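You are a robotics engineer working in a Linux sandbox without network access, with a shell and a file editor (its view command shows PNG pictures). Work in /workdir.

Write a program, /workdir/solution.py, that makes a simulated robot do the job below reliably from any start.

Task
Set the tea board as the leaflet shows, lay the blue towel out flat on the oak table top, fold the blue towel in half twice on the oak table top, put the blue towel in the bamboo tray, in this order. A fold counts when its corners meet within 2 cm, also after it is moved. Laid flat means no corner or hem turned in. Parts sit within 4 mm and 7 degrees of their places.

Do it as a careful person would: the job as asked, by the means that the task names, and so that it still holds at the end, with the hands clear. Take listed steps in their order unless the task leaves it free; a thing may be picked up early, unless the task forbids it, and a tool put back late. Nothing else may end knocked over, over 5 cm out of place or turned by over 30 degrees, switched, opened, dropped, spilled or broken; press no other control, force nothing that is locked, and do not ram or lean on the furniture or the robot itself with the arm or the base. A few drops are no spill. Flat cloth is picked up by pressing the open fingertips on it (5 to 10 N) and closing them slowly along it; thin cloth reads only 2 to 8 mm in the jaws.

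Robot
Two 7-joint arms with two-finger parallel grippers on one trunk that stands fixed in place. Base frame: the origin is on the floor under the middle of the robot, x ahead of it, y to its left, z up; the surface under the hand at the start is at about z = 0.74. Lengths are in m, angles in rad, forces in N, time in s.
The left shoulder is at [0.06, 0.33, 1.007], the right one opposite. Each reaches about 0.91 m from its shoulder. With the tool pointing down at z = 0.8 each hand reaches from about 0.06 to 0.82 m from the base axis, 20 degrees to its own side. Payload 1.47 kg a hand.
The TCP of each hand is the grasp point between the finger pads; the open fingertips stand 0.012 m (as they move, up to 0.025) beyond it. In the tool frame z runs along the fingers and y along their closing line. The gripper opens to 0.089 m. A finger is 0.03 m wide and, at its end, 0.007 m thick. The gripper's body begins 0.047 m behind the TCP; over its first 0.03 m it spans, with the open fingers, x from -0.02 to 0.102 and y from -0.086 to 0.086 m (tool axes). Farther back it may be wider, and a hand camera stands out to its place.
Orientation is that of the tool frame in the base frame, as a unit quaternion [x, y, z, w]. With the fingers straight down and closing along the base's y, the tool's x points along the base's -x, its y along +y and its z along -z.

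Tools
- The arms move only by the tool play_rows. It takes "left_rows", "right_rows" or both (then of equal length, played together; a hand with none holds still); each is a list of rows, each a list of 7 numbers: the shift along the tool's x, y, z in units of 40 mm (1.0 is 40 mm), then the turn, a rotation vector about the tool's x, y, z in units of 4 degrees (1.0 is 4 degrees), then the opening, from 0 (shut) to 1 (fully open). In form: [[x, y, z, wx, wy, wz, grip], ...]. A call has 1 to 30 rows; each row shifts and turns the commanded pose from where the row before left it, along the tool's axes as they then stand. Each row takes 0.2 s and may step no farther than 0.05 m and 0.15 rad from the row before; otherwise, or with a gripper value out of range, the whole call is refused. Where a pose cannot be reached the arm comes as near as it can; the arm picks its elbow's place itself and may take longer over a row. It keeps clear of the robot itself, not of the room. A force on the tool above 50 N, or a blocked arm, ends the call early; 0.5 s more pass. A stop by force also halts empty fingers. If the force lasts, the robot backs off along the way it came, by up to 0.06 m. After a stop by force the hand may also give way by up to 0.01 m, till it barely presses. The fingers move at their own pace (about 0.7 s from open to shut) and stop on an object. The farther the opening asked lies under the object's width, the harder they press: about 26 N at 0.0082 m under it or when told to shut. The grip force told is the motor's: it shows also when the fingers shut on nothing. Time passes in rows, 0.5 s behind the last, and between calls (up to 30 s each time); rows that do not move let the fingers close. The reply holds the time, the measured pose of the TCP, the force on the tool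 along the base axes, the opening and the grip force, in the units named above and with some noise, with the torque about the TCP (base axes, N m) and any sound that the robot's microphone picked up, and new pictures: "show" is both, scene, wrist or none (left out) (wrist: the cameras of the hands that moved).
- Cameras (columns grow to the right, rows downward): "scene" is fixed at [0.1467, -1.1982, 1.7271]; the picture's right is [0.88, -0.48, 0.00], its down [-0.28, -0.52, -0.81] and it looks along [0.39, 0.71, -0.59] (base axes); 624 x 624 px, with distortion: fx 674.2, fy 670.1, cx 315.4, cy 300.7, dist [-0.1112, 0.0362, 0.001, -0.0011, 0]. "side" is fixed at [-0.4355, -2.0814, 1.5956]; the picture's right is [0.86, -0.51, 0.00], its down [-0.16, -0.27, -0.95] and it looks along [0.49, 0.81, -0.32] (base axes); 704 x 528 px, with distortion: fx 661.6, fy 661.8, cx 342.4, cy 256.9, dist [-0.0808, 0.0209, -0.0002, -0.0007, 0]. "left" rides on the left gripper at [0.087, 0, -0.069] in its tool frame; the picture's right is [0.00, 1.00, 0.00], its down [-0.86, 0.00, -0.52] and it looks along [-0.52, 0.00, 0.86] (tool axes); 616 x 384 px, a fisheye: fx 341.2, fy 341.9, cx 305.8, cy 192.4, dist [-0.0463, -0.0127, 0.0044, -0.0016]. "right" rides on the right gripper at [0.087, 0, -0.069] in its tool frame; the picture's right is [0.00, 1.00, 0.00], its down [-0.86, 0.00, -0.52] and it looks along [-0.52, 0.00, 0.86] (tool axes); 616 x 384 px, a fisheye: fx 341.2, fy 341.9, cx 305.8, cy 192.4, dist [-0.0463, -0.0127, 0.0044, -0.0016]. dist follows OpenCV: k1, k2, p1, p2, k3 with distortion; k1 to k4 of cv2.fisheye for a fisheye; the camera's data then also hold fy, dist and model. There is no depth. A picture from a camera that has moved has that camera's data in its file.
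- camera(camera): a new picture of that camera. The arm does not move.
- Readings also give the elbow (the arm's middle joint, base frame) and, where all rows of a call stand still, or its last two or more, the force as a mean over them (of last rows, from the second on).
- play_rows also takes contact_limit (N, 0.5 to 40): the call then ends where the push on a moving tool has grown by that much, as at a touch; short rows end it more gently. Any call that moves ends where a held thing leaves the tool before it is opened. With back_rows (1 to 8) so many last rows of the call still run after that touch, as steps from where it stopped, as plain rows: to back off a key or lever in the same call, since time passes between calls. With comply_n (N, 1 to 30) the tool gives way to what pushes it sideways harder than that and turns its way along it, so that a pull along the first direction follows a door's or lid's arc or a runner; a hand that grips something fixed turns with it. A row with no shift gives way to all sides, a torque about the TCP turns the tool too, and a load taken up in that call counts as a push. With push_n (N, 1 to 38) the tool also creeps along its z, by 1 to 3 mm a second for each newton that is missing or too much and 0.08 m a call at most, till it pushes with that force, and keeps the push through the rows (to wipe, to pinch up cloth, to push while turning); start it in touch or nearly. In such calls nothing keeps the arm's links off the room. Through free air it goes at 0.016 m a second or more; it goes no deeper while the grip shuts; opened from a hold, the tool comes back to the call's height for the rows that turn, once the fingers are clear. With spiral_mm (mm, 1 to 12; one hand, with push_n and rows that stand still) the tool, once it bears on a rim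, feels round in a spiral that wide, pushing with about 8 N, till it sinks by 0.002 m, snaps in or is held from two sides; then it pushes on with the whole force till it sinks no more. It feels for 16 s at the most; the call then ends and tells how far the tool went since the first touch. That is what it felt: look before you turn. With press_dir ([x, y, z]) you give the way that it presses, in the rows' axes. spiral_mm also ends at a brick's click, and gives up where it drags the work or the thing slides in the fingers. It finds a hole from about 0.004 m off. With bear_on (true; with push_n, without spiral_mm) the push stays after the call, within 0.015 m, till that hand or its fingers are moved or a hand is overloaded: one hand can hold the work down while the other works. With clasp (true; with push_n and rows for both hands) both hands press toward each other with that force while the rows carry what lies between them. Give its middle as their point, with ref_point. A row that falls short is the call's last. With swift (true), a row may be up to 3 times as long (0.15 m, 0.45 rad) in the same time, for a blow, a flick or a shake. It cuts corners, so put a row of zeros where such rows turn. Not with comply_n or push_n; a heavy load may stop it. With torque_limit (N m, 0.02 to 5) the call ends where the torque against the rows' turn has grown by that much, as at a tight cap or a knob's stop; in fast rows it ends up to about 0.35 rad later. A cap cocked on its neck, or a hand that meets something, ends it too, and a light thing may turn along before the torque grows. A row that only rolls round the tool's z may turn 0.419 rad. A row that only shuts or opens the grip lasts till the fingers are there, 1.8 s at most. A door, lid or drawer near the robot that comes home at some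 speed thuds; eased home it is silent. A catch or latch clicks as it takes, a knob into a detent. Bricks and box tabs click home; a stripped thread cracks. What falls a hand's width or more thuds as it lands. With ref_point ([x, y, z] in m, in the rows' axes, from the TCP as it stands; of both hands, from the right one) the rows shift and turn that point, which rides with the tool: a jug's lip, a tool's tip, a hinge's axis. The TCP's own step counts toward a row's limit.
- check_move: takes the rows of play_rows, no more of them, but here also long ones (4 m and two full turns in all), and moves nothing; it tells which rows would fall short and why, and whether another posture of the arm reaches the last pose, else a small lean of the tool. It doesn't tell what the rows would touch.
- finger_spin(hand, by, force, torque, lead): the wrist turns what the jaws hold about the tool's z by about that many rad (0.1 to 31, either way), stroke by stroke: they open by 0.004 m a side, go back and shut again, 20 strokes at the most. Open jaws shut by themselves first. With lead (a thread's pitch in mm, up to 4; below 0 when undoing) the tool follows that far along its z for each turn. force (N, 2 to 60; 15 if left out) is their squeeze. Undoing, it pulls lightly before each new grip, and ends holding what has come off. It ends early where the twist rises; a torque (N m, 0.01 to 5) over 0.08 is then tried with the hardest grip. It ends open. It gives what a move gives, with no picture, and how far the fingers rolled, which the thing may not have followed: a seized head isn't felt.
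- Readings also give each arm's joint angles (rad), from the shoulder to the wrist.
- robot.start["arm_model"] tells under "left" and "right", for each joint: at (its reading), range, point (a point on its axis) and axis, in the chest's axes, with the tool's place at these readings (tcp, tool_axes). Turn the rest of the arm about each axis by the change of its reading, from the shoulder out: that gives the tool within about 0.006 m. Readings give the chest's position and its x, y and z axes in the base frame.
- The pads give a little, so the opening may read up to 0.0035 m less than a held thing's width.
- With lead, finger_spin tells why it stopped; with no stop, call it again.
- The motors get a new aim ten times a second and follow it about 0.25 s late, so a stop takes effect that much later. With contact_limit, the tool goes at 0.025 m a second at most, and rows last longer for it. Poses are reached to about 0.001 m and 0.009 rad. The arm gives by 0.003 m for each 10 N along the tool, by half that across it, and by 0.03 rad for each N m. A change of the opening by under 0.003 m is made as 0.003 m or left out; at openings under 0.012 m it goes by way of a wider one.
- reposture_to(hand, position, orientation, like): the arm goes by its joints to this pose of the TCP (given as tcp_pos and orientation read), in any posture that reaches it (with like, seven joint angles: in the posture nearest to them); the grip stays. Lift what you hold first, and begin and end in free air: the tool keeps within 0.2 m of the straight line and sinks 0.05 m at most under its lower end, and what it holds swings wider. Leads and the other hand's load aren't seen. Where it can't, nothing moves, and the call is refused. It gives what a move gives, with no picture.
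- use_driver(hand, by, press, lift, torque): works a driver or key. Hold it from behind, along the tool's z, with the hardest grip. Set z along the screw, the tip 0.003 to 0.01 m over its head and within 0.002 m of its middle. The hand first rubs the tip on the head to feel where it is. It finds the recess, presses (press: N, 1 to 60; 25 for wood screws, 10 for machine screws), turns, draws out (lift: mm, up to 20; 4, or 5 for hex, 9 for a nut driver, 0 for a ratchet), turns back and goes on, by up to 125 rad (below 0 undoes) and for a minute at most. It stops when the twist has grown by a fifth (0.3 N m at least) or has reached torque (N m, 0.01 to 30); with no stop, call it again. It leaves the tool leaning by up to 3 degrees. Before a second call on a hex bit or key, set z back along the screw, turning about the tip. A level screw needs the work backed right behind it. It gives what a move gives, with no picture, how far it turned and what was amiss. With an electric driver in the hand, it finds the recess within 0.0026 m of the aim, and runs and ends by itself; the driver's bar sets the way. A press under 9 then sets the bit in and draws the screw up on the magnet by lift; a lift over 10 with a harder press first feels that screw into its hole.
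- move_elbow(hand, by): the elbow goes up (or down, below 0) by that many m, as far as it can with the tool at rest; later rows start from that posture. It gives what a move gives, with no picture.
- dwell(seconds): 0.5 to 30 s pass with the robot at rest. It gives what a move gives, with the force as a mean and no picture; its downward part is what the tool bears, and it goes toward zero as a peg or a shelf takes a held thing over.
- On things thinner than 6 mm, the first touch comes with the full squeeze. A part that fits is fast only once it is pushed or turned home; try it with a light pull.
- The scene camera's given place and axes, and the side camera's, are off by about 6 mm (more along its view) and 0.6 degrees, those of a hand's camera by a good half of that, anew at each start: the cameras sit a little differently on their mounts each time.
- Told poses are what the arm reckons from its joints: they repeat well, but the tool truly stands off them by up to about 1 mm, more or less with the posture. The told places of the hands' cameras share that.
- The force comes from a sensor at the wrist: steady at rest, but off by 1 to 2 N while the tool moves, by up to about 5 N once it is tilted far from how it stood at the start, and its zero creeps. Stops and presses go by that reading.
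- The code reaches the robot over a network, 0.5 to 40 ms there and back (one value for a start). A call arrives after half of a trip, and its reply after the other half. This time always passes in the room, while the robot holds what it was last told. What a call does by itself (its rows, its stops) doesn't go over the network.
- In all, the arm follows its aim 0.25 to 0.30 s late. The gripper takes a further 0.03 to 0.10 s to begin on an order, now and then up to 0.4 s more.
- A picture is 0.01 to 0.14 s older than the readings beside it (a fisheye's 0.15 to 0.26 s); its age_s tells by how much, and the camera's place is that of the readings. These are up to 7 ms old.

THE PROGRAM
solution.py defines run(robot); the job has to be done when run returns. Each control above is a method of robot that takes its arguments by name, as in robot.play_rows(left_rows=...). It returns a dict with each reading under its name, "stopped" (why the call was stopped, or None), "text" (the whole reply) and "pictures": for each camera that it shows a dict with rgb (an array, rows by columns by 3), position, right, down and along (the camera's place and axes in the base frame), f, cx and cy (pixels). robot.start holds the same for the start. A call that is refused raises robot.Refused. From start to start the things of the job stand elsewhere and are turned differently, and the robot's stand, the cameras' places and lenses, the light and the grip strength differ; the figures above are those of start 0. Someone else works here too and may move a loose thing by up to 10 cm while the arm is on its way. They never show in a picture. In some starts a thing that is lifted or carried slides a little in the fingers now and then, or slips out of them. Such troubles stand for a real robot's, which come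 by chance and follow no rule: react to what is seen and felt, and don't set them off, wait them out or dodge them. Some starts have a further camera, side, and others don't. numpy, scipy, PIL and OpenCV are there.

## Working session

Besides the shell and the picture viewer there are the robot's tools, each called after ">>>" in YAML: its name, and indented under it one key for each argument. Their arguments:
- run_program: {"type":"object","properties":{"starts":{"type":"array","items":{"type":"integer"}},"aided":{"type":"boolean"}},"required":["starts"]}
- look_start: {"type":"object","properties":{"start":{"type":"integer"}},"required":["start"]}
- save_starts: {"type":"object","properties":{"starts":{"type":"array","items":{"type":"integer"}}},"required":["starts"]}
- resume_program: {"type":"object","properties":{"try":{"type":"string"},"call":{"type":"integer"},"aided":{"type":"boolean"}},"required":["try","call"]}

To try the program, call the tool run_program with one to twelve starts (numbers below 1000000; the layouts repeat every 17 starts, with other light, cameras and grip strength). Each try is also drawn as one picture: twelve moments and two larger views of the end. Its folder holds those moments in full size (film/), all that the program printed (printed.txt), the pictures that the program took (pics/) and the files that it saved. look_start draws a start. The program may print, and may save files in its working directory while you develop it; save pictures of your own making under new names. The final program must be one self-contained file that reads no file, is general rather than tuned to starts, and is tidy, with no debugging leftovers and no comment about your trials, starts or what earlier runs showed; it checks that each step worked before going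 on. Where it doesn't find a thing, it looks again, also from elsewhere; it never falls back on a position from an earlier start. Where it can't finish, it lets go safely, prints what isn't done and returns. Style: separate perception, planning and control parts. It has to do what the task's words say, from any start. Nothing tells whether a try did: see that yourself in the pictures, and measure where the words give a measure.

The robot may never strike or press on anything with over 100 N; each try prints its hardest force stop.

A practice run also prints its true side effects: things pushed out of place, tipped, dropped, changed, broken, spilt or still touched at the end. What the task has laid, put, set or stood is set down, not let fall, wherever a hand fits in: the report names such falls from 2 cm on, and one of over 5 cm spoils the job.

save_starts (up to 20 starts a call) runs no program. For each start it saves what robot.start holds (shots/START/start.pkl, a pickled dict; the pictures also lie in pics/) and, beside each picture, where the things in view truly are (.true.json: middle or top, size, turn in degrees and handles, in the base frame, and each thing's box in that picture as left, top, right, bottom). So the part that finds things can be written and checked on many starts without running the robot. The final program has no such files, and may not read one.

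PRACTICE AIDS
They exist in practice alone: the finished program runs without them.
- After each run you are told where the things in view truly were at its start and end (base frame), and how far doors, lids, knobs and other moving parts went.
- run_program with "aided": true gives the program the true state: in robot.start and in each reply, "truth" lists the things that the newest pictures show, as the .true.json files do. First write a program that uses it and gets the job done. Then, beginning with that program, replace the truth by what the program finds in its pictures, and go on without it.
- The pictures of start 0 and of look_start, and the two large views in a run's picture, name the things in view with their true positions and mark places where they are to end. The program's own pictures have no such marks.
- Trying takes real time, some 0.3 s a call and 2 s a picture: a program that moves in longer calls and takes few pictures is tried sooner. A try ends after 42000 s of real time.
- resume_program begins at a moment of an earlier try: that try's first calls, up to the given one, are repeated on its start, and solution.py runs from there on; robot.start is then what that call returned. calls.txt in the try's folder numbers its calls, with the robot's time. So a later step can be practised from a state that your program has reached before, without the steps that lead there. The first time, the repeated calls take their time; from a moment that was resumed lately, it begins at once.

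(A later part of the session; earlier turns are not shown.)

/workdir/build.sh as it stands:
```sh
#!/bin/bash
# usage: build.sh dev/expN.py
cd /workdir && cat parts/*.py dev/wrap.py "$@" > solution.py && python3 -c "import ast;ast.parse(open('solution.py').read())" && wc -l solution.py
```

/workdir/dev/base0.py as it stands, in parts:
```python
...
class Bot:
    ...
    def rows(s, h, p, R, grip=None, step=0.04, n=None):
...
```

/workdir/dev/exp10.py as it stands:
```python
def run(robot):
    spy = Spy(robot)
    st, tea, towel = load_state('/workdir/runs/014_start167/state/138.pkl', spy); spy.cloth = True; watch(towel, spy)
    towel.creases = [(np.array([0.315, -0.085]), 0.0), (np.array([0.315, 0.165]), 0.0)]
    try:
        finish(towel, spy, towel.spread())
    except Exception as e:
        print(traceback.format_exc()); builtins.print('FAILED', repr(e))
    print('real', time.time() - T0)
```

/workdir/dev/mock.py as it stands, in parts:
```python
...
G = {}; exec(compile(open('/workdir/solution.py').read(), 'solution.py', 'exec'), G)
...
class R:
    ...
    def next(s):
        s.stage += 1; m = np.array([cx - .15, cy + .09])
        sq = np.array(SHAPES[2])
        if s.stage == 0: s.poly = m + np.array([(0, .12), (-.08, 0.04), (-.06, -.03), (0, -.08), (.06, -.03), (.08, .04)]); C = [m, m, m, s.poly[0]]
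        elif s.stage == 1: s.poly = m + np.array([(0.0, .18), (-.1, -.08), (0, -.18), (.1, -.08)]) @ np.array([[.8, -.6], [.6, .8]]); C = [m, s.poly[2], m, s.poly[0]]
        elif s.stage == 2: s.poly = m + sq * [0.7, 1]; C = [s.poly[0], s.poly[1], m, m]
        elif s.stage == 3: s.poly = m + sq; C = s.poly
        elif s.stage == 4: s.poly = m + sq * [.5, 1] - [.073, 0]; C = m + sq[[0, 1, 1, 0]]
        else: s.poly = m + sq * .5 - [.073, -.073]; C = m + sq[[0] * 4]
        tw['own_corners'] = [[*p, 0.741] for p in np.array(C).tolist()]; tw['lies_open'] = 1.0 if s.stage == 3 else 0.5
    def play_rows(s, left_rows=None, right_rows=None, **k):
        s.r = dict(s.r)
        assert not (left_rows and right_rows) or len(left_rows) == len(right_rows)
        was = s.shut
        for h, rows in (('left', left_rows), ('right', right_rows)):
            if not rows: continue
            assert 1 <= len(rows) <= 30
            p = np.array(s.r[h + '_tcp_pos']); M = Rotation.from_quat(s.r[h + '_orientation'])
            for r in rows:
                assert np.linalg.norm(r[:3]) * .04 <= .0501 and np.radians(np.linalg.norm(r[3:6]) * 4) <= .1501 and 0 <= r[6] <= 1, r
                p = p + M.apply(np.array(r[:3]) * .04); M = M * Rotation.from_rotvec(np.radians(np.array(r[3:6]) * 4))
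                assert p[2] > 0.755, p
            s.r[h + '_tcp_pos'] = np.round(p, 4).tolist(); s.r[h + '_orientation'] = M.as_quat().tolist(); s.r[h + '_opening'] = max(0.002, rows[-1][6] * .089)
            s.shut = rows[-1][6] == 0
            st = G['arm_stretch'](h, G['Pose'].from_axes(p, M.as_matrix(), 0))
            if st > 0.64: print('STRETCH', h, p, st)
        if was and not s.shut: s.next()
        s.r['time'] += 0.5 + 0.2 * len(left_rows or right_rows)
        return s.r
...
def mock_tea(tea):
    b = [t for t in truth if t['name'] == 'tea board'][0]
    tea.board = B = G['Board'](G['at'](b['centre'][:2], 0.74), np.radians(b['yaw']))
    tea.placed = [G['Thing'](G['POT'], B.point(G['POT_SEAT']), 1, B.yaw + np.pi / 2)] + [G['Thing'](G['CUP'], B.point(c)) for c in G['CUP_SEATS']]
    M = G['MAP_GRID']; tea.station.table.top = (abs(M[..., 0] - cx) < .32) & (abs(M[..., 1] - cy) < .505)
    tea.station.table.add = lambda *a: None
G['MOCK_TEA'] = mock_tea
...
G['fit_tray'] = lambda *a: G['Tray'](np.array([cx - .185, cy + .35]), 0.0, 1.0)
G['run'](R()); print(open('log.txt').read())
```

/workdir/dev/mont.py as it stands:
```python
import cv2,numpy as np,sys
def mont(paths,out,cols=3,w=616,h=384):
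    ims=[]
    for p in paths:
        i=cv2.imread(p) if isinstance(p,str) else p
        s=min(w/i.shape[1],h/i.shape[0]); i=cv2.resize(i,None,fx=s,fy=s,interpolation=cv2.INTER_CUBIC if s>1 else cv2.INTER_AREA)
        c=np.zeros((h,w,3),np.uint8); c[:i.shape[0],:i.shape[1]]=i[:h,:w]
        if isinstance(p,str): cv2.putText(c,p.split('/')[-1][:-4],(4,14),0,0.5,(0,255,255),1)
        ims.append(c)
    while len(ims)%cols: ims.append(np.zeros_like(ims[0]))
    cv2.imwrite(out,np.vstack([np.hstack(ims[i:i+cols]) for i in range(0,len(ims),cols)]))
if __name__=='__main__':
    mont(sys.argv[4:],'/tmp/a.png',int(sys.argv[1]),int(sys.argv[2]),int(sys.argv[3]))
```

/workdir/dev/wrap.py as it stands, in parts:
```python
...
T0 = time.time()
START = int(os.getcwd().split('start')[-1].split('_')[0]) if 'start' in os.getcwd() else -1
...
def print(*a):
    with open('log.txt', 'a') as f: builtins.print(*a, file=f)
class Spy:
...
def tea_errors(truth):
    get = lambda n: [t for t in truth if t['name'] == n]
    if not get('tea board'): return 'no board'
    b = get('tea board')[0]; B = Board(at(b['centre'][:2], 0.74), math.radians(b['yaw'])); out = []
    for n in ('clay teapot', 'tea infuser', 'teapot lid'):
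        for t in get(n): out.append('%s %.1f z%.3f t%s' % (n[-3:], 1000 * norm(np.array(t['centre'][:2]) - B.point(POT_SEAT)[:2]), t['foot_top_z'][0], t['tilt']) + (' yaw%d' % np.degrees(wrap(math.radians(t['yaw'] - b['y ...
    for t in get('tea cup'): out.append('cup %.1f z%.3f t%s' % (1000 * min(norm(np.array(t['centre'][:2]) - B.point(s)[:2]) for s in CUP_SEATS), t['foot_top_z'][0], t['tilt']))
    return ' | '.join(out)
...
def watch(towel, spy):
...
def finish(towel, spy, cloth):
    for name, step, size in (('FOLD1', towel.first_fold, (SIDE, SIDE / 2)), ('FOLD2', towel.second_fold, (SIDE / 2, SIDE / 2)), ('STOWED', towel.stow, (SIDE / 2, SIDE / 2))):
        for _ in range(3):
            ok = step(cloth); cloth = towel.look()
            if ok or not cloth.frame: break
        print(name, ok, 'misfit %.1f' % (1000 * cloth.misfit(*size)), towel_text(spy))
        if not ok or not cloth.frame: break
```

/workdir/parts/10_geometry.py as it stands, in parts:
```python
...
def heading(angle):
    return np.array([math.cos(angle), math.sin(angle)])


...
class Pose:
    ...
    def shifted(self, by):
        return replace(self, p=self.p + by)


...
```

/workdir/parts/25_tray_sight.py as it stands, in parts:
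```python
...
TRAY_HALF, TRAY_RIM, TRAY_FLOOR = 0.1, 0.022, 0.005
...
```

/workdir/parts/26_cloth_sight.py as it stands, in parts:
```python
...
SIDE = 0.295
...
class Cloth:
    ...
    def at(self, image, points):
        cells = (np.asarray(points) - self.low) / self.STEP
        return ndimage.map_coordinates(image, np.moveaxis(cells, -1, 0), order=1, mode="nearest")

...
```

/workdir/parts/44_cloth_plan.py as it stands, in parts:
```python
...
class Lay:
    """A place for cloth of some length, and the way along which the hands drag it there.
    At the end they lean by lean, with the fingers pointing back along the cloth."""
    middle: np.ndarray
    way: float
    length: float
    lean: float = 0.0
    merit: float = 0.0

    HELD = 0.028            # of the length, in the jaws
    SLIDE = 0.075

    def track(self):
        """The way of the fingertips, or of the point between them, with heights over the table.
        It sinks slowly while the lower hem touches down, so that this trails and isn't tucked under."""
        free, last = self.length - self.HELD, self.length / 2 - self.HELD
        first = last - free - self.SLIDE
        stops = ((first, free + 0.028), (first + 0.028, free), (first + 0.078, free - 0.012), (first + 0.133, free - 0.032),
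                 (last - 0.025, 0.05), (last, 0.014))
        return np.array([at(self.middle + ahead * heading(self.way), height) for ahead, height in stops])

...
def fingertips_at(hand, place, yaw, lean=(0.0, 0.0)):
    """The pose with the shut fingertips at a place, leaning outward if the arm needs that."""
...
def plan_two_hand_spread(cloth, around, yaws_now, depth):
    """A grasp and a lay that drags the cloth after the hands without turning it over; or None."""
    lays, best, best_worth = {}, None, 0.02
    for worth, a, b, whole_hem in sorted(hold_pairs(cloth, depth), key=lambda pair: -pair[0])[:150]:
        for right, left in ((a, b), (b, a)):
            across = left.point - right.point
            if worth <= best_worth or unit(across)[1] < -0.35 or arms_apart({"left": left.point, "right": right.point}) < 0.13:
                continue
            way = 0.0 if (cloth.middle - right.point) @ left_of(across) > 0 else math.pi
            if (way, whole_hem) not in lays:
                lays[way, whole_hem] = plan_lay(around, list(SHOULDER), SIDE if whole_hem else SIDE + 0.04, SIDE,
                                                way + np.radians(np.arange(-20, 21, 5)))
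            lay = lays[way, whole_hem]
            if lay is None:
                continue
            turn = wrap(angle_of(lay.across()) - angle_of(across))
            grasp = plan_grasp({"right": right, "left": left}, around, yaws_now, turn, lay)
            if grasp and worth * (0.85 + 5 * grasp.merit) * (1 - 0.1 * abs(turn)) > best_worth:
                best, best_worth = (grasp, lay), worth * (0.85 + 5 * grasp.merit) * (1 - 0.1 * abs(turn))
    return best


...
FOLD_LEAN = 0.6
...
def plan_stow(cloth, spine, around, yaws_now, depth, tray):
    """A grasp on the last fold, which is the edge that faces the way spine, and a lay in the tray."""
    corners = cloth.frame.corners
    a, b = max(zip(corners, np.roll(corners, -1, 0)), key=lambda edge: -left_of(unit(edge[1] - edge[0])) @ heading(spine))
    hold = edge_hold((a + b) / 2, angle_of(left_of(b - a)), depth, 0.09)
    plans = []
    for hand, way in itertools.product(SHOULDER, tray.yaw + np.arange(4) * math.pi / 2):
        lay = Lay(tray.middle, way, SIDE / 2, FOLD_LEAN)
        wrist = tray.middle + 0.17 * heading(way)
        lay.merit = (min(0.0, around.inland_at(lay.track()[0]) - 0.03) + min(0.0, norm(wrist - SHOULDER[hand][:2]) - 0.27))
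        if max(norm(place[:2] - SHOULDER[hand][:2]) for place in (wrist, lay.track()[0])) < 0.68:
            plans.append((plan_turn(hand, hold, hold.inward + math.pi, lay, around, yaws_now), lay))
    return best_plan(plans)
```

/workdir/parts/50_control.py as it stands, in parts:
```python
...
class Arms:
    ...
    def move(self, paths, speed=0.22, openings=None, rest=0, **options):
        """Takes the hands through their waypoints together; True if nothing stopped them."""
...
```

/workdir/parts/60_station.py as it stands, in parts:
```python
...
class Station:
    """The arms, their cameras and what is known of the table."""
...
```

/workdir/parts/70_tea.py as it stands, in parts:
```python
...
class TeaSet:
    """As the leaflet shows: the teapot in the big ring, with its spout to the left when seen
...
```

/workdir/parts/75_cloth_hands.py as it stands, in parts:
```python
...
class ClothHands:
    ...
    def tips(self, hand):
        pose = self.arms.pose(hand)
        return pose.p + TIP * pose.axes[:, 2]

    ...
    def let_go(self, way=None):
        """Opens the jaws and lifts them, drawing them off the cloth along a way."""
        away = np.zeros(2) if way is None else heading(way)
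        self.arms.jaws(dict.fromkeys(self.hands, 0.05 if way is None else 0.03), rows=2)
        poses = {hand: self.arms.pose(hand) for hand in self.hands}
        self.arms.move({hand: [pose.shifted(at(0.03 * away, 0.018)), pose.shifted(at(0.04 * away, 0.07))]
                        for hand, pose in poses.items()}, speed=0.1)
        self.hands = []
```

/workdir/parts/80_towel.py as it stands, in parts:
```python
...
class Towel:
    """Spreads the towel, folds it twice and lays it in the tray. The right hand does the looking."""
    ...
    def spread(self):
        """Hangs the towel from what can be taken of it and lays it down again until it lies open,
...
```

```bash
cd /workdir; python3 - <<'E'
s=open('dev/mock.py').read()
s=s.replace("s.shut = rows[-1][6] == 0","s.shut = rows[-1][6] == 0 and (s.shut or 'push_n' in k)")
s=s.replace("    tea.station.table.add = lambda *a: None","    T = tea.station.table; T.add = lambda *a: None; T.top &= ~((M[..., 0] > cx + .12) & (M[..., 1] < cy)); T.seen[:] = True; T.oak, T.other = T.top * 1.0, ~T.top * 1.0")
s=s.replace("s.r[h + '_opening'] = max(0.002, rows[-1][6] * .089)","s.r[h + '_opening'] = max(0.002, rows[-1][6] * .089); s.r[h + '_elbow'] = (G['SHOULDER'][h] + [0, 0, .3]).tolist()")
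s=s.replace("m + sq * [.5, 1] - [.073, 0]","m + sq * [.5, 1] + [.02, 0]").replace("m + sq * .5 - [.073, -.073]","m + sq * .5 + [0, .04]")
s=s.replace("print(open('log.txt').read())","print(''.join(l[:170].split('open 0.')[0].split('open 1.')[0].rstrip() + '\\n' for l in open('log.txt') if len(sys.argv) < 3 or l.startswith(('Trace', '  File', 'FOLD', 'STOW')) or 'Error' in l or (' hang' in l and 'lay' in l)))")
open('dev/mock.py','w').write(s)
E
cat > dev/exp11.py <<'E'
def run(robot):
    spy = Spy(robot); st = Station(spy); spy.station = st
    tea = TeaSet(st)
    try:
        if 'mock' in os.getcwd(): MOCK_TEA(tea)
        else: tea.run()
        print('RESULT', tea_errors(spy.truth), 'real', time.time() - T0)
        spy.cloth = True
        towel = Towel(st, tea); watch(towel, spy)
        towel.SPREADS = 10
        k = START // 17
        towel.OPENINGS = [[0.06, 0.06, 0.045], [0.06, 0.074, 0.045], [0.07, 0.074, 0.055], [0.05, 0.06, 0.055]][k % 4]
        print('variant', towel.OPENINGS)
        finish(towel, spy, towel.spread())
    except Exception as e:
        print(traceback.format_exc()); builtins.print('FAILED', repr(e))
    print('real', time.time() - T0)
E
./build.sh dev/exp11.py; time python3 dev/mock.py 0; for s in 2 3 13 8; do echo $s; python3 dev/mock.py $s short | tail -8; done
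```

```text
2117 solution.py
STRETCH left [0.6379 0.0891 0.8458] 0.6733785156008163
STRETCH right [ 0.6389 -0.1485  0.8453] 0.6705438879089262
RESULT pot 221.5 z0.740 t0 yaw-91 | ser 268.8 z0.740 t0 | lid 165.5 z0.740 t0 | cup 279.2 z0.740 t0 | cup 254.3 z0.740 t0 | cup 240.6 z0.740 t0 | cup 195.4 z0.740 t0 real
variant [0.06, 0.06, 0.045]
LOOK call 4 t 7 real 1 area 0.23 whole 1 open 0 flat 0 sides [156 156 132 132] gaps [15 17 16  2] rag 13 |
    still_there True
    pinch True
  TAKE True turn -0.42 merit 0.030 {'right': ([0.501, 0.107], -45, -2.36, 0.002)}
    hang True lay [ 0.51  -0.115] way 75 merit -0.020
    lay_down True
LOOK call 15 t 28 real 4 area 0.43 whole 1 open 0 flat 0  |
    still_there True
    pinch True
  TAKE True turn 0.51 merit 0.028 {'right': ([0.405, -0.125], 10, -1.39, 0.002), 'left': ([0.521, 0.081], -58, 3.7, 0.002)}
    hang True lay [ 0.54  -0.035] way 180 merit -0.283
    lay_down True
LOOK call 29 t 57 real 5 area 0.70 whole 1 open 0 flat 0 sides [293 205 292 205] gaps [1 1 2 2] rag 1 |
    still_there True
    pinch True
  TAKE True turn 0.00 merit 0.029 {'right': ([0.413, -0.127], 0, -1.57, 0.002), 'left': ([0.413, 0.127], 0, 4.71, 0.002)}
    hang True lay [ 0.52  -0.035] way 180 merit -0.156
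    lay_down True
LOOK call 43 t 82 real 7 area 1.00 whole 1 open 1 flat 1 sides [293 292 292 293] gaps [2 2 0 1] rag 2 |
    smooth None {'left': ([0.404, 0.131], 0)}
    smooth None {'right': ([0.405, -0.13], 0)}
LOOK call 55 t 105 real 7 area 1.00 whole 1 open 1 flat 1 sides [292 293 294 294] gaps [1 1 1 2] rag 2 |
    still_there True
    pinch True
  TAKE True turn -0.00 merit 0.030 {'right': ([0.496, -0.122], 0, -1.57, 0.002), 'left': ([0.495, 0.122], 0, 4.72, 0.002)}
    hang True lay [ 0.54 -0.03] way 0 merit -0.043
    lay_down True
LOOK call 68 t 129 real 8 area 0.50 whole 1 open 0 flat 0 sides [292 147 293 146] gaps [1 1 3 1] rag 2 |
FOLD1 True misfit 3.4
    still_there True
    pinch True
  TAKE True turn -0.00 merit 0.029 {'left': ([0.535, -0.02], 90, 3.14, 0.002)}
    hang True lay [0.47 0.03] way 90 merit -0.021
    lay_down True
LOOK call 79 t 151 real 10 area 0.25 whole 1 open 0 flat 0 sides [147 147 146 147] gaps [2 1 1 1] rag 1 |
FOLD2 True misfit 1.5
LOOK call 81 t 152 real 10 area 0.25 whole 1 open 0 flat 0 sides [147 147 147 147] gaps [2 2 1 1] rag 1 |
LOOK call 83 t 153 real 11 area 0.25 whole 1 open 0 flat 0 sides [147 147 147 147] gaps [1 2 1 1] rag 1 |
LOOK call 85 t 154 real 11 area 0.25 whole 1 open 0 flat 0 sides [147 147 147 147] gaps [2 3 1 1] rag 2 |
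STOWED None misfit 0.9
real 11.335715293884277

2
    hang True lay [0.4  0.02] way 180 merit -0.044
    hang True lay [0.46 0.02] way 0 merit -0.031
    hang True lay [0.4   0.015] way 0 merit -0.019
FOLD1 True misfit 2.5
    hang True lay [0.32  0.035] way -90 merit -0.017
FOLD2 True misfit 0.7
STOWED None misfit 0.8

3
    hang True lay [0.47 0.2 ] way 0 merit -0.099
    hang True lay [0.41 0.2 ] way 180 merit -0.105
    hang True lay [0.52 0.22] way -20 merit -0.063
FOLD1 True misfit 2.6
    hang True lay [0.32  0.185] way -90 merit -0.013
FOLD2 True misfit 2.6
STOWED None misfit 0.6

13
    hang True lay [0.58 0.  ] way 0 merit -0.058
    hang True lay [0.52 0.  ] way 180 merit -0.154
    hang True lay [0.53  0.005] way 0 merit -0.034
FOLD1 True misfit 2.7
    hang True lay [0.47 0.08] way 90 merit -0.020
FOLD2 True misfit 2.2
STOWED None misfit 0.7

8
    hang True lay [ 0.51 -0.04] way 0 merit -0.032
    hang True lay [ 0.51 -0.04] way 0 merit -0.032
    hang True lay [ 0.45  -0.045] way 0 merit -0.018
FOLD1 True misfit 2.2
    hang True lay [0.38 0.03] way 90 merit -0.018
FOLD2 True misfit 2.1
STOWED None misfit 0.7

real	0m11.935s
user	0m11.831s
sys	0m0.296s
```

```bash
cd /workdir; python3 - <<'E'
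s=open('parts/44_cloth_plan.py').read()
s=s.replace("    lean: float = 0.0\n    merit: float = 0.0\n\n    HELD","    lean: float = 0.0\n    merit: float = 0.0\n    floor: float = 0.0\n\n    HELD")
s=s.replace("heading(self.way), height) for ahead, height in stops])","heading(self.way), self.floor + height) for ahead, height in stops])")
s=s.replace("lay = Lay(tray.middle, way, SIDE / 2, FOLD_LEAN)","lay = Lay(tray.middle, way, SIDE / 2, 0.45, floor=TRAY_FLOOR + 0.003)")
s=s.replace('''            if grasp and worth * (0.85 + 5 * grasp.merit) * (1 - 0.1 * abs(turn)) > best_worth:
                best, best_worth = (grasp, lay), worth * (0.85 + 5 * grasp.merit) * (1 - 0.1 * abs(turn))
''','''            merit = grasp and worth * (0.85 + 5 * grasp.merit) * (1 - 0.1 * abs(turn)) * math.exp(2 * lay.merit)
            if grasp and merit > best_worth:
                best, best_worth = (grasp, lay), merit
''')
s=s.replace("lays, best, best_worth = {}, None, 0.02","lays, best, best_worth = {}, None, 0.015")
open('parts/44_cloth_plan.py','w').write(s)
s=open('parts/75_cloth_hands.py').read()
a=s.index("        poses = {hand: self.arms.pose(hand) for hand in self.hands}\n        self.arms.move({hand: [pose.shifted(at(0.03")
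s=s[:a]+'''        poses = {hand: self.arms.pose(hand) for hand in self.hands}
        self.arms.move({hand: [fingertips_at(hand, self.tips(hand) + by, pose.yaw, pose.lean)
                               for by in (at(0.03 * away, 0.018), at(0.035 * away, 0.07))]
                        for hand, pose in poses.items()}, speed=0.1)
        self.hands = []
'''
open('parts/75_cloth_hands.py','w').write(s)
E
./build.sh dev/exp11.py; for s in 0 3 13 2; do echo $s; python3 dev/mock.py $s short | tail -8|cut -c1-150; done; ./build.sh dev/exp10.py
```

```text
2120 solution.py
0
    hang True lay [ 0.59  -0.035] way 0 merit -0.068
    hang True lay [ 0.54 -0.03] way 0 merit -0.043
FOLD1 True misfit 3.4
    hang True lay [0.47 0.03] way 90 merit -0.021
FOLD2 True misfit 1.5
    hang True lay [0.48 0.26] way 90 merit 0.000
STOWED True misfit 2.2

3
    hang True lay [0.41 0.2 ] way 180 merit -0.105
    hang True lay [0.52 0.22] way -20 merit -0.063
FOLD1 True misfit 2.6
    hang True lay [0.32  0.185] way -90 merit -0.013
FOLD2 True misfit 2.6
    hang True lay [0.33 0.46] way 90 merit 0.000
STOWED True misfit 2.7

13
    hang True lay [0.58 0.  ] way 0 merit -0.058
    hang True lay [0.53  0.005] way 0 merit -0.034
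FOLD1 True misfit 2.7
    hang True lay [0.47 0.08] way 90 merit -0.020
FOLD2 True misfit 2.2
    hang True lay [0.48 0.31] way 90 merit 0.000
STOWED True misfit 0.7

2
    hang True lay [0.39  0.015] way 180 merit -0.020
    hang True lay [0.4   0.015] way 0 merit -0.019
FOLD1 True misfit 2.5
    hang True lay [0.32  0.035] way -90 merit -0.017
FOLD2 True misfit 0.7
    hang True lay [0.33 0.31] way 90 merit 0.000
STOWED True misfit 2.1

2112 solution.py
```

>>> resume_program:
  try: "014_start167"
  call: 138
  aided: true

```text
start 167: the program ran to its end; ended at 409 s after 85 calls; force stops 0; side effects: none; picture: runs/019_start167/film.png
truly, at the start (base frame, m): tea board middle [0.543, -0.286, 0.748], turned -97.0 degrees; clay teapot middle [0.347, -0.382, 0.772], turned -90.0 degrees; tea infuser middle [0.476, -0.091, 0.759], turned 125.0 degrees; teapot lid middle [0.388, -0.274, 0.756], turned -62.0 degrees; tea cup middle [0.343, -0.135, 0.76], turned 107.0 degrees; tea cup middle [0.357, -0.026, 0.76], turned 153.0 degrees; tea cup middle [0.3, -0.286, 0.76], turned -10.0 degrees; tea cup middle [0.381, -0.467, 0.76], turned 6.0 degrees; blue towel middle [0.49, 0.079, 0.757], its own corners [[0.514, 0.137, 0.749], [0.532, 0.014, 0.741], [0.373, 0.009, 0.741], [0.468, 0.205, 0.741]], 31% lying open; oak table top top [0.565, 0.01, 0.74], turned -90.0 degrees; cloth tray top [0.38, 0.36, 0.745], turned -90.0 degrees; bamboo tray middle [0.38, 0.36, 0.751], turned -90.0 degrees; tea set leaflet middle [0.762, -0.204, 0.873], turned -88.0 degrees
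truly, at the end (base frame, m): tea board middle [0.543, -0.286, 0.748], turned -97.0 degrees; clay teapot middle [0.551, -0.219, 0.784], turned -97.0 degrees; tea infuser middle [0.552, -0.219, 0.799], turned 125.0 degrees; teapot lid middle [0.552, -0.219, 0.827], turned -62.0 degrees; tea cup middle [0.505, -0.304, 0.772], turned 107.0 degrees; tea cup middle [0.498, -0.371, 0.772], turned 153.0 degrees; tea cup middle [0.568, -0.377, 0.772], turned -17.0 degrees; tea cup middle [0.577, -0.312, 0.772], turned 6.0 degrees; blue towel middle [0.4, 0.126, 0.746], its own corners [[0.338, 0.047, 0.744], [0.341, 0.043, 0.746], [0.326, 0.063, 0.741], [0.324, 0.078, 0.741]], 27% lying open; oak table top top [0.565, 0.01, 0.74], turned -90.0 degrees; cloth tray top [0.38, 0.36, 0.745], turned -90.0 degrees; bamboo tray middle [0.38, 0.36, 0.751], turned -90.0 degrees
```

```bash
cd /workdir; cut -c1-330 runs/019_start167/log.txt; cd runs/019_start167/pics; python3 /workdir/dev/mont.py 3 616 384 $(ls *.png | tail -6)
```

```text
LOOK call 2 t 228 real 8 area 0.99 whole 1 open 1 flat 1 sides [291 294 295 294] gaps [6 5 2 7] rag 7 | open 0.97 top 0.754  d01 294 d12 284 d23 288 d30 288 d02 412 d13 404 [[0.581, 0.186, 0.748], [0.573, -0.108, 0.741], [0.289, -0.105, 0.741], [0.293, 0.183, 0.742]]
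    smooth None {'right': ([0.321, -0.091], 0)} open 0.98 top 0.754  d01 294 d12 292 d23 289 d30 286 d02 418 d13 403 [[0.58, 0.183, 0.749], [0.568, -0.111, 0.741], [0.276, -0.104, 0.741], [0.294, 0.184, 0.741]]
    smooth None {'left': ([0.325, 0.171], 0)} open 0.99 top 0.749  d01 295 d12 289 d23 294 d30 282 d02 418 d13 402 [[0.553, 0.203, 0.748], [0.564, -0.092, 0.741], [0.276, -0.11, 0.741], [0.272, 0.184, 0.741]]
LOOK call 15 t 255 real 169 area 1.00 whole 1 open 1 flat 0 sides [296 292 294 297] gaps [10  1  4  2] rag 7 | open 0.99 top 0.749  d01 295 d12 289 d23 294 d30 282 d02 418 d13 402 [[0.553, 0.203, 0.748], [0.564, -0.092, 0.741], [0.276, -0.11, 0.741], [0.272, 0.184, 0.741]]
    smooth None {'left': ([0.296, 0.154], -42)} open 1.00 top 0.749  d01 294 d12 290 d23 294 d30 283 d02 418 d13 403 [[0.533, 0.22, 0.748], [0.544, -0.074, 0.741], [0.255, -0.092, 0.741], [0.251, 0.202, 0.741]]
LOOK call 22 t 272 real 267 area 1.01 whole 1 open 1 flat 0 sides [296 292 294 298] gaps [9 1 4 1] rag 6 | open 1.00 top 0.749  d01 294 d12 290 d23 294 d30 283 d02 418 d13 403 [[0.533, 0.22, 0.748], [0.544, -0.074, 0.741], [0.255, -0.092, 0.741], [0.251, 0.202, 0.741]]
    still_there True 
    pinch True 
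  TAKE True turn -0.05 merit 0.029 {'right': ([0.255, -0.07], 0, -1.57, 0.0025), 'left': ([0.241, 0.176], 3, 4.77, 0.0025)}
    hang True lay [0.43  0.045] way 180 merit -0.023 open 0.11 top 1.048  d01 289 d12 260 d23 286 d30 281 d02 396 d13 392 [[0.639, 0.194, 0.767], [0.619, -0.094, 0.773], [0.65, -0.101, 1.031], [0.65, 0.184, 1.048]]
    lay_down True open 0.92 top 0.771  d01 294 d12 266 d23 282 d30 268 d02 401 d13 385 [[0.575, 0.198, 0.747], [0.572, -0.096, 0.741], [0.306, -0.099, 0.755], [0.309, 0.183, 0.771]]
LOOK call 37 t 302 real 557 area 0.99 whole 1 open 1 flat 1 sides [296 289 292 292] gaps [5 4 4 1] rag 5 | open 0.98 top 0.757  d01 294 d12 283 d23 286 d30 284 d02 412 d13 399 [[0.575, 0.198, 0.748], [0.572, -0.096, 0.741], [0.289, -0.099, 0.741], [0.291, 0.187, 0.757]]
    smooth None {'left': ([0.322, 0.181], 0)} open 0.99 top 0.752  d01 295 d12 282 d23 295 d30 293 d02 413 d13 411 [[0.57, 0.202, 0.748], [0.57, -0.093, 0.741], [0.288, -0.1, 0.741], [0.277, 0.195, 0.747]]
    smooth None {'right': ([0.322, -0.083], 1)} open 0.99 top 0.748  d01 294 d12 292 d23 294 d30 292 d02 418 d13 411 [[0.569, 0.2, 0.748], [0.569, -0.094, 0.741], [0.277, -0.099, 0.741], [0.277, 0.195, 0.747]]
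LOOK call 49 t 329 real 707 area 1.01 whole 1 open 1 flat 1 sides [297 296 292 293] gaps [0 2 5 1] rag 4 | open 0.99 top 0.748  d01 294 d12 292 d23 294 d30 292 d02 418 d13 411 [[0.569, 0.2, 0.748], [0.569, -0.094, 0.741], [0.277, -0.099, 0.741], [0.277, 0.195, 0.747]]
    still_there True 
    pinch True 
  TAKE True turn -0.00 merit 0.030 {'right': ([0.423, -0.072], 1, -1.55, 0.0025), 'left': ([0.423, 0.172], 1, 4.72, 0.0032)}
    hang True lay [0.44  0.045] way 0 merit -0.018 open 0.10 top 0.912  d01 296 d12 5 d23 295 d30 18 d02 301 d13 290 [[0.298, 0.194, 0.769], [0.295, -0.102, 0.769], [0.294, -0.107, 0.77], [0.281, 0.188, 0.767]]
    lay_down True open 0.47 top 0.776  d01 296 d12 7 d23 296 d30 10 d02 302 d13 290 [[0.373, 0.197, 0.741], [0.373, -0.099, 0.741], [0.37, -0.105, 0.741], [0.37, 0.191, 0.749]]
LOOK call 62 t 358 real 962 area 0.50 whole 1 open 0 flat 0 sides [302 155 291 137] gaps [6 5 5 1] rag 5 | open 0.49 top 0.763  d01 296 d12 7 d23 296 d30 11 d02 302 d13 290 [[0.373, 0.197, 0.741], [0.373, -0.099, 0.741], [0.369, -0.105, 0.741], [0.369, 0.191, 0.749]]
FOLD1 True misfit 10.7 open 0.49 top 0.763  d01 296 d12 7 d23 296 d30 11 d02 302 d13 290 [[0.373, 0.197, 0.741], [0.373, -0.099, 0.741], [0.369, -0.105, 0.741], [0.369, 0.191, 0.749]]
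    still_there True 
    pinch True 
  TAKE True turn -0.03 merit 0.029 {'left': ([0.438, 0.045], 92, 3.17, 0.0032)}
    hang True lay [0.4  0.13] way 90 merit -0.017 open 0.07 top 0.913  d01 5 d12 26 d23 21 d30 29 d02 24 d13 32 [[0.342, -0.027, 0.747], [0.346, -0.03, 0.747], [0.328, -0.026, 0.766], [0.335, -0.006, 0.765]]
    lay_down True open 0.25 top 0.778  d01 5 d12 24 d23 17 d30 34 d02 19 d13 39 [[0.338, 0.047, 0.744], [0.341, 0.043, 0.746], [0.326, 0.061, 0.741], [0.324, 0.078, 0.741]]
LOOK call 73 t 383 real 1184 area 0.28 whole 1 open 0 flat 0 sides [136 156 154 176] gaps [18  2  5  5] rag 14 | open 0.27 top 0.779  d01 5 d12 25 d23 15 d30 34 d02 20 d13 39 [[0.338, 0.047, 0.744], [0.341, 0.043, 0.746], [0.326, 0.063, 0.741], [0.324, 0.078, 0.741]]
FOLD2 True misfit 28.0 open 0.27 top 0.779  d01 5 d12 25 d23 15 d30 34 d02 20 d13 39 [[0.338, 0.047, 0.744], [0.341, 0.043, 0.746], [0.326, 0.063, 0.741], [0.324, 0.078, 0.741]]
    still_there False 
  TAKE False turn 0.10 merit 0.017 {'left': ([0.408, 0.21], -96, 3.04, 0.0573)}
LOOK call 77 t 392 real 1215 area 0.28 whole 1 open 0 flat 0 sides [138 156 153 175] gaps [18  3  4  5] rag 13 | open 0.27 top 0.779  d01 5 d12 25 d23 15 d30 34 d02 20 d13 39 [[0.338, 0.047, 0.744], [0.341, 0.043, 0.746], [0.326, 0.063, 0.741], [0.324, 0.078, 0.741]]
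    still_there False 
  TAKE False turn 0.10 merit 0.016 {'left': ([0.408, 0.21], -96, 3.04, 0.064)}
LOOK call 81 t 400 real 1249 area 0.28 whole 1 open 0 flat 0 sides [135 157 154 175] gaps [17  3  6  5] rag 14 | open 0.27 top 0.779  d01 5 d12 25 d23 15 d30 34 d02 20 d13 39 [[0.338, 0.047, 0.744], [0.341, 0.043, 0.746], [0.326, 0.063, 0.741], [0.324, 0.078, 0.741]]
    still_there False 
  TAKE False turn 0.10 merit 0.015 {'left': ([0.408, 0.209], -96, 3.05, 0.0712)}
LOOK call 85 t 409 real 1278 area 0.28 whole 1 open 0 flat 0 sides [137 157 154 175] gaps [17  3  4  5] rag 13 | open 0.27 top 0.779  d01 5 d12 25 d23 15 d30 34 d02 20 d13 39 [[0.338, 0.047, 0.744], [0.341, 0.043, 0.746], [0.326, 0.063, 0.741], [0.324, 0.078, 0.741]]
STOWED False misfit 27.7 open 0.27 top 0.779  d01 5 d12 25 d23 15 d30 34 d02 20 d13 39 [[0.338, 0.047, 0.744], [0.341, 0.043, 0.746], [0.326, 0.063, 0.741], [0.324, 0.078, 0.741]]
real 1278.1925473213196
```

View /tmp/a.png

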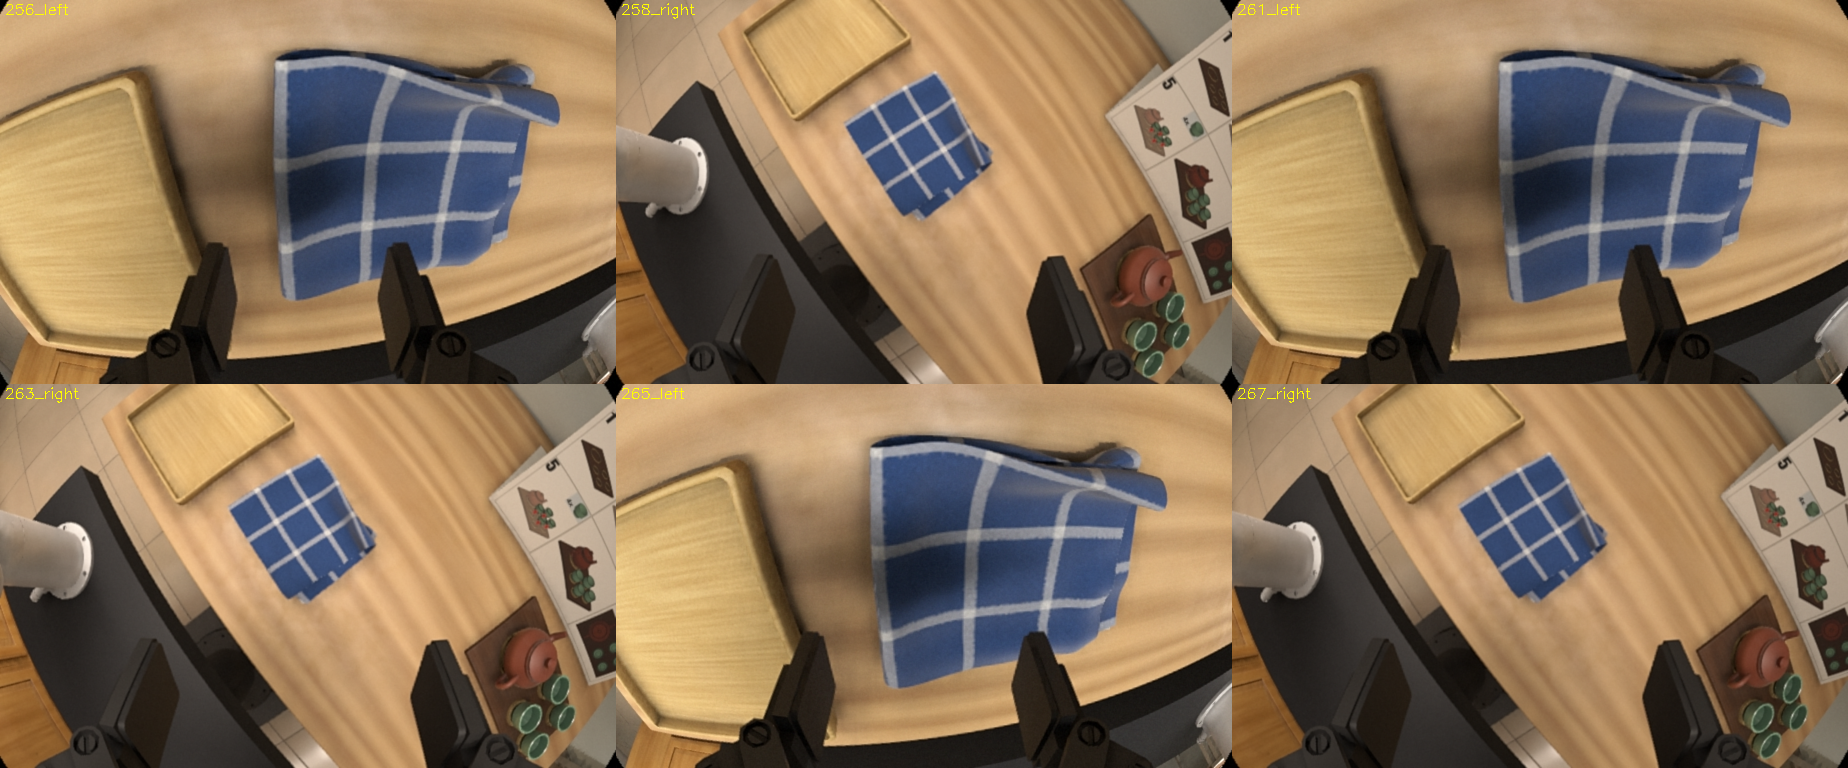

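```bash
cd /workdir; ls; wc -l parts/*.py dev/*.py
```

```text
build.sh
dev
parts
pics
runs
shots
solution.py
start0
    15 parts/00_head.py
    87 parts/10_geometry.py
    72 parts/20_view.py
   262 parts/22_tea_sight.py
    90 parts/24_table_sight.py
    61 parts/25_tray_sight.py
   185 parts/26_cloth_sight.py
   151 parts/40_plan.py
   341 parts/44_cloth_plan.py
   127 parts/50_control.py
    55 parts/60_station.py
   295 parts/70_tea.py
   113 parts/75_cloth_hands.py
   153 parts/80_towel.py
    24 dev/ana13.py
    31 dev/base0.py
    23 dev/cam.py
    36 dev/cfeat.py
    10 dev/close.py
    25 dev/dbg.py
    37 dev/exp1.py
     9 dev/exp10.py
    17 dev/exp11.py
    10 dev/exp2.py
    25 dev/exp3.py
    41 dev/exp4.py
   179 dev/exp5.py
   240 dev/exp6.py
    33 dev/exp7.py
    55 dev/exp8.py
    31 dev/exp9.py
    24 dev/frames.py
    20 dev/hems.py
    19 dev/kites.py
    38 dev/lib.py
    16 dev/maps.py
    69 dev/mock.py
    13 dev/mont.py
    13 dev/moves.py
    18 dev/plaid.py
    31 dev/plancheck.py
    38 dev/states.py
    16 dev/tr.py
    96 dev/wrap.py
  3244 total
```

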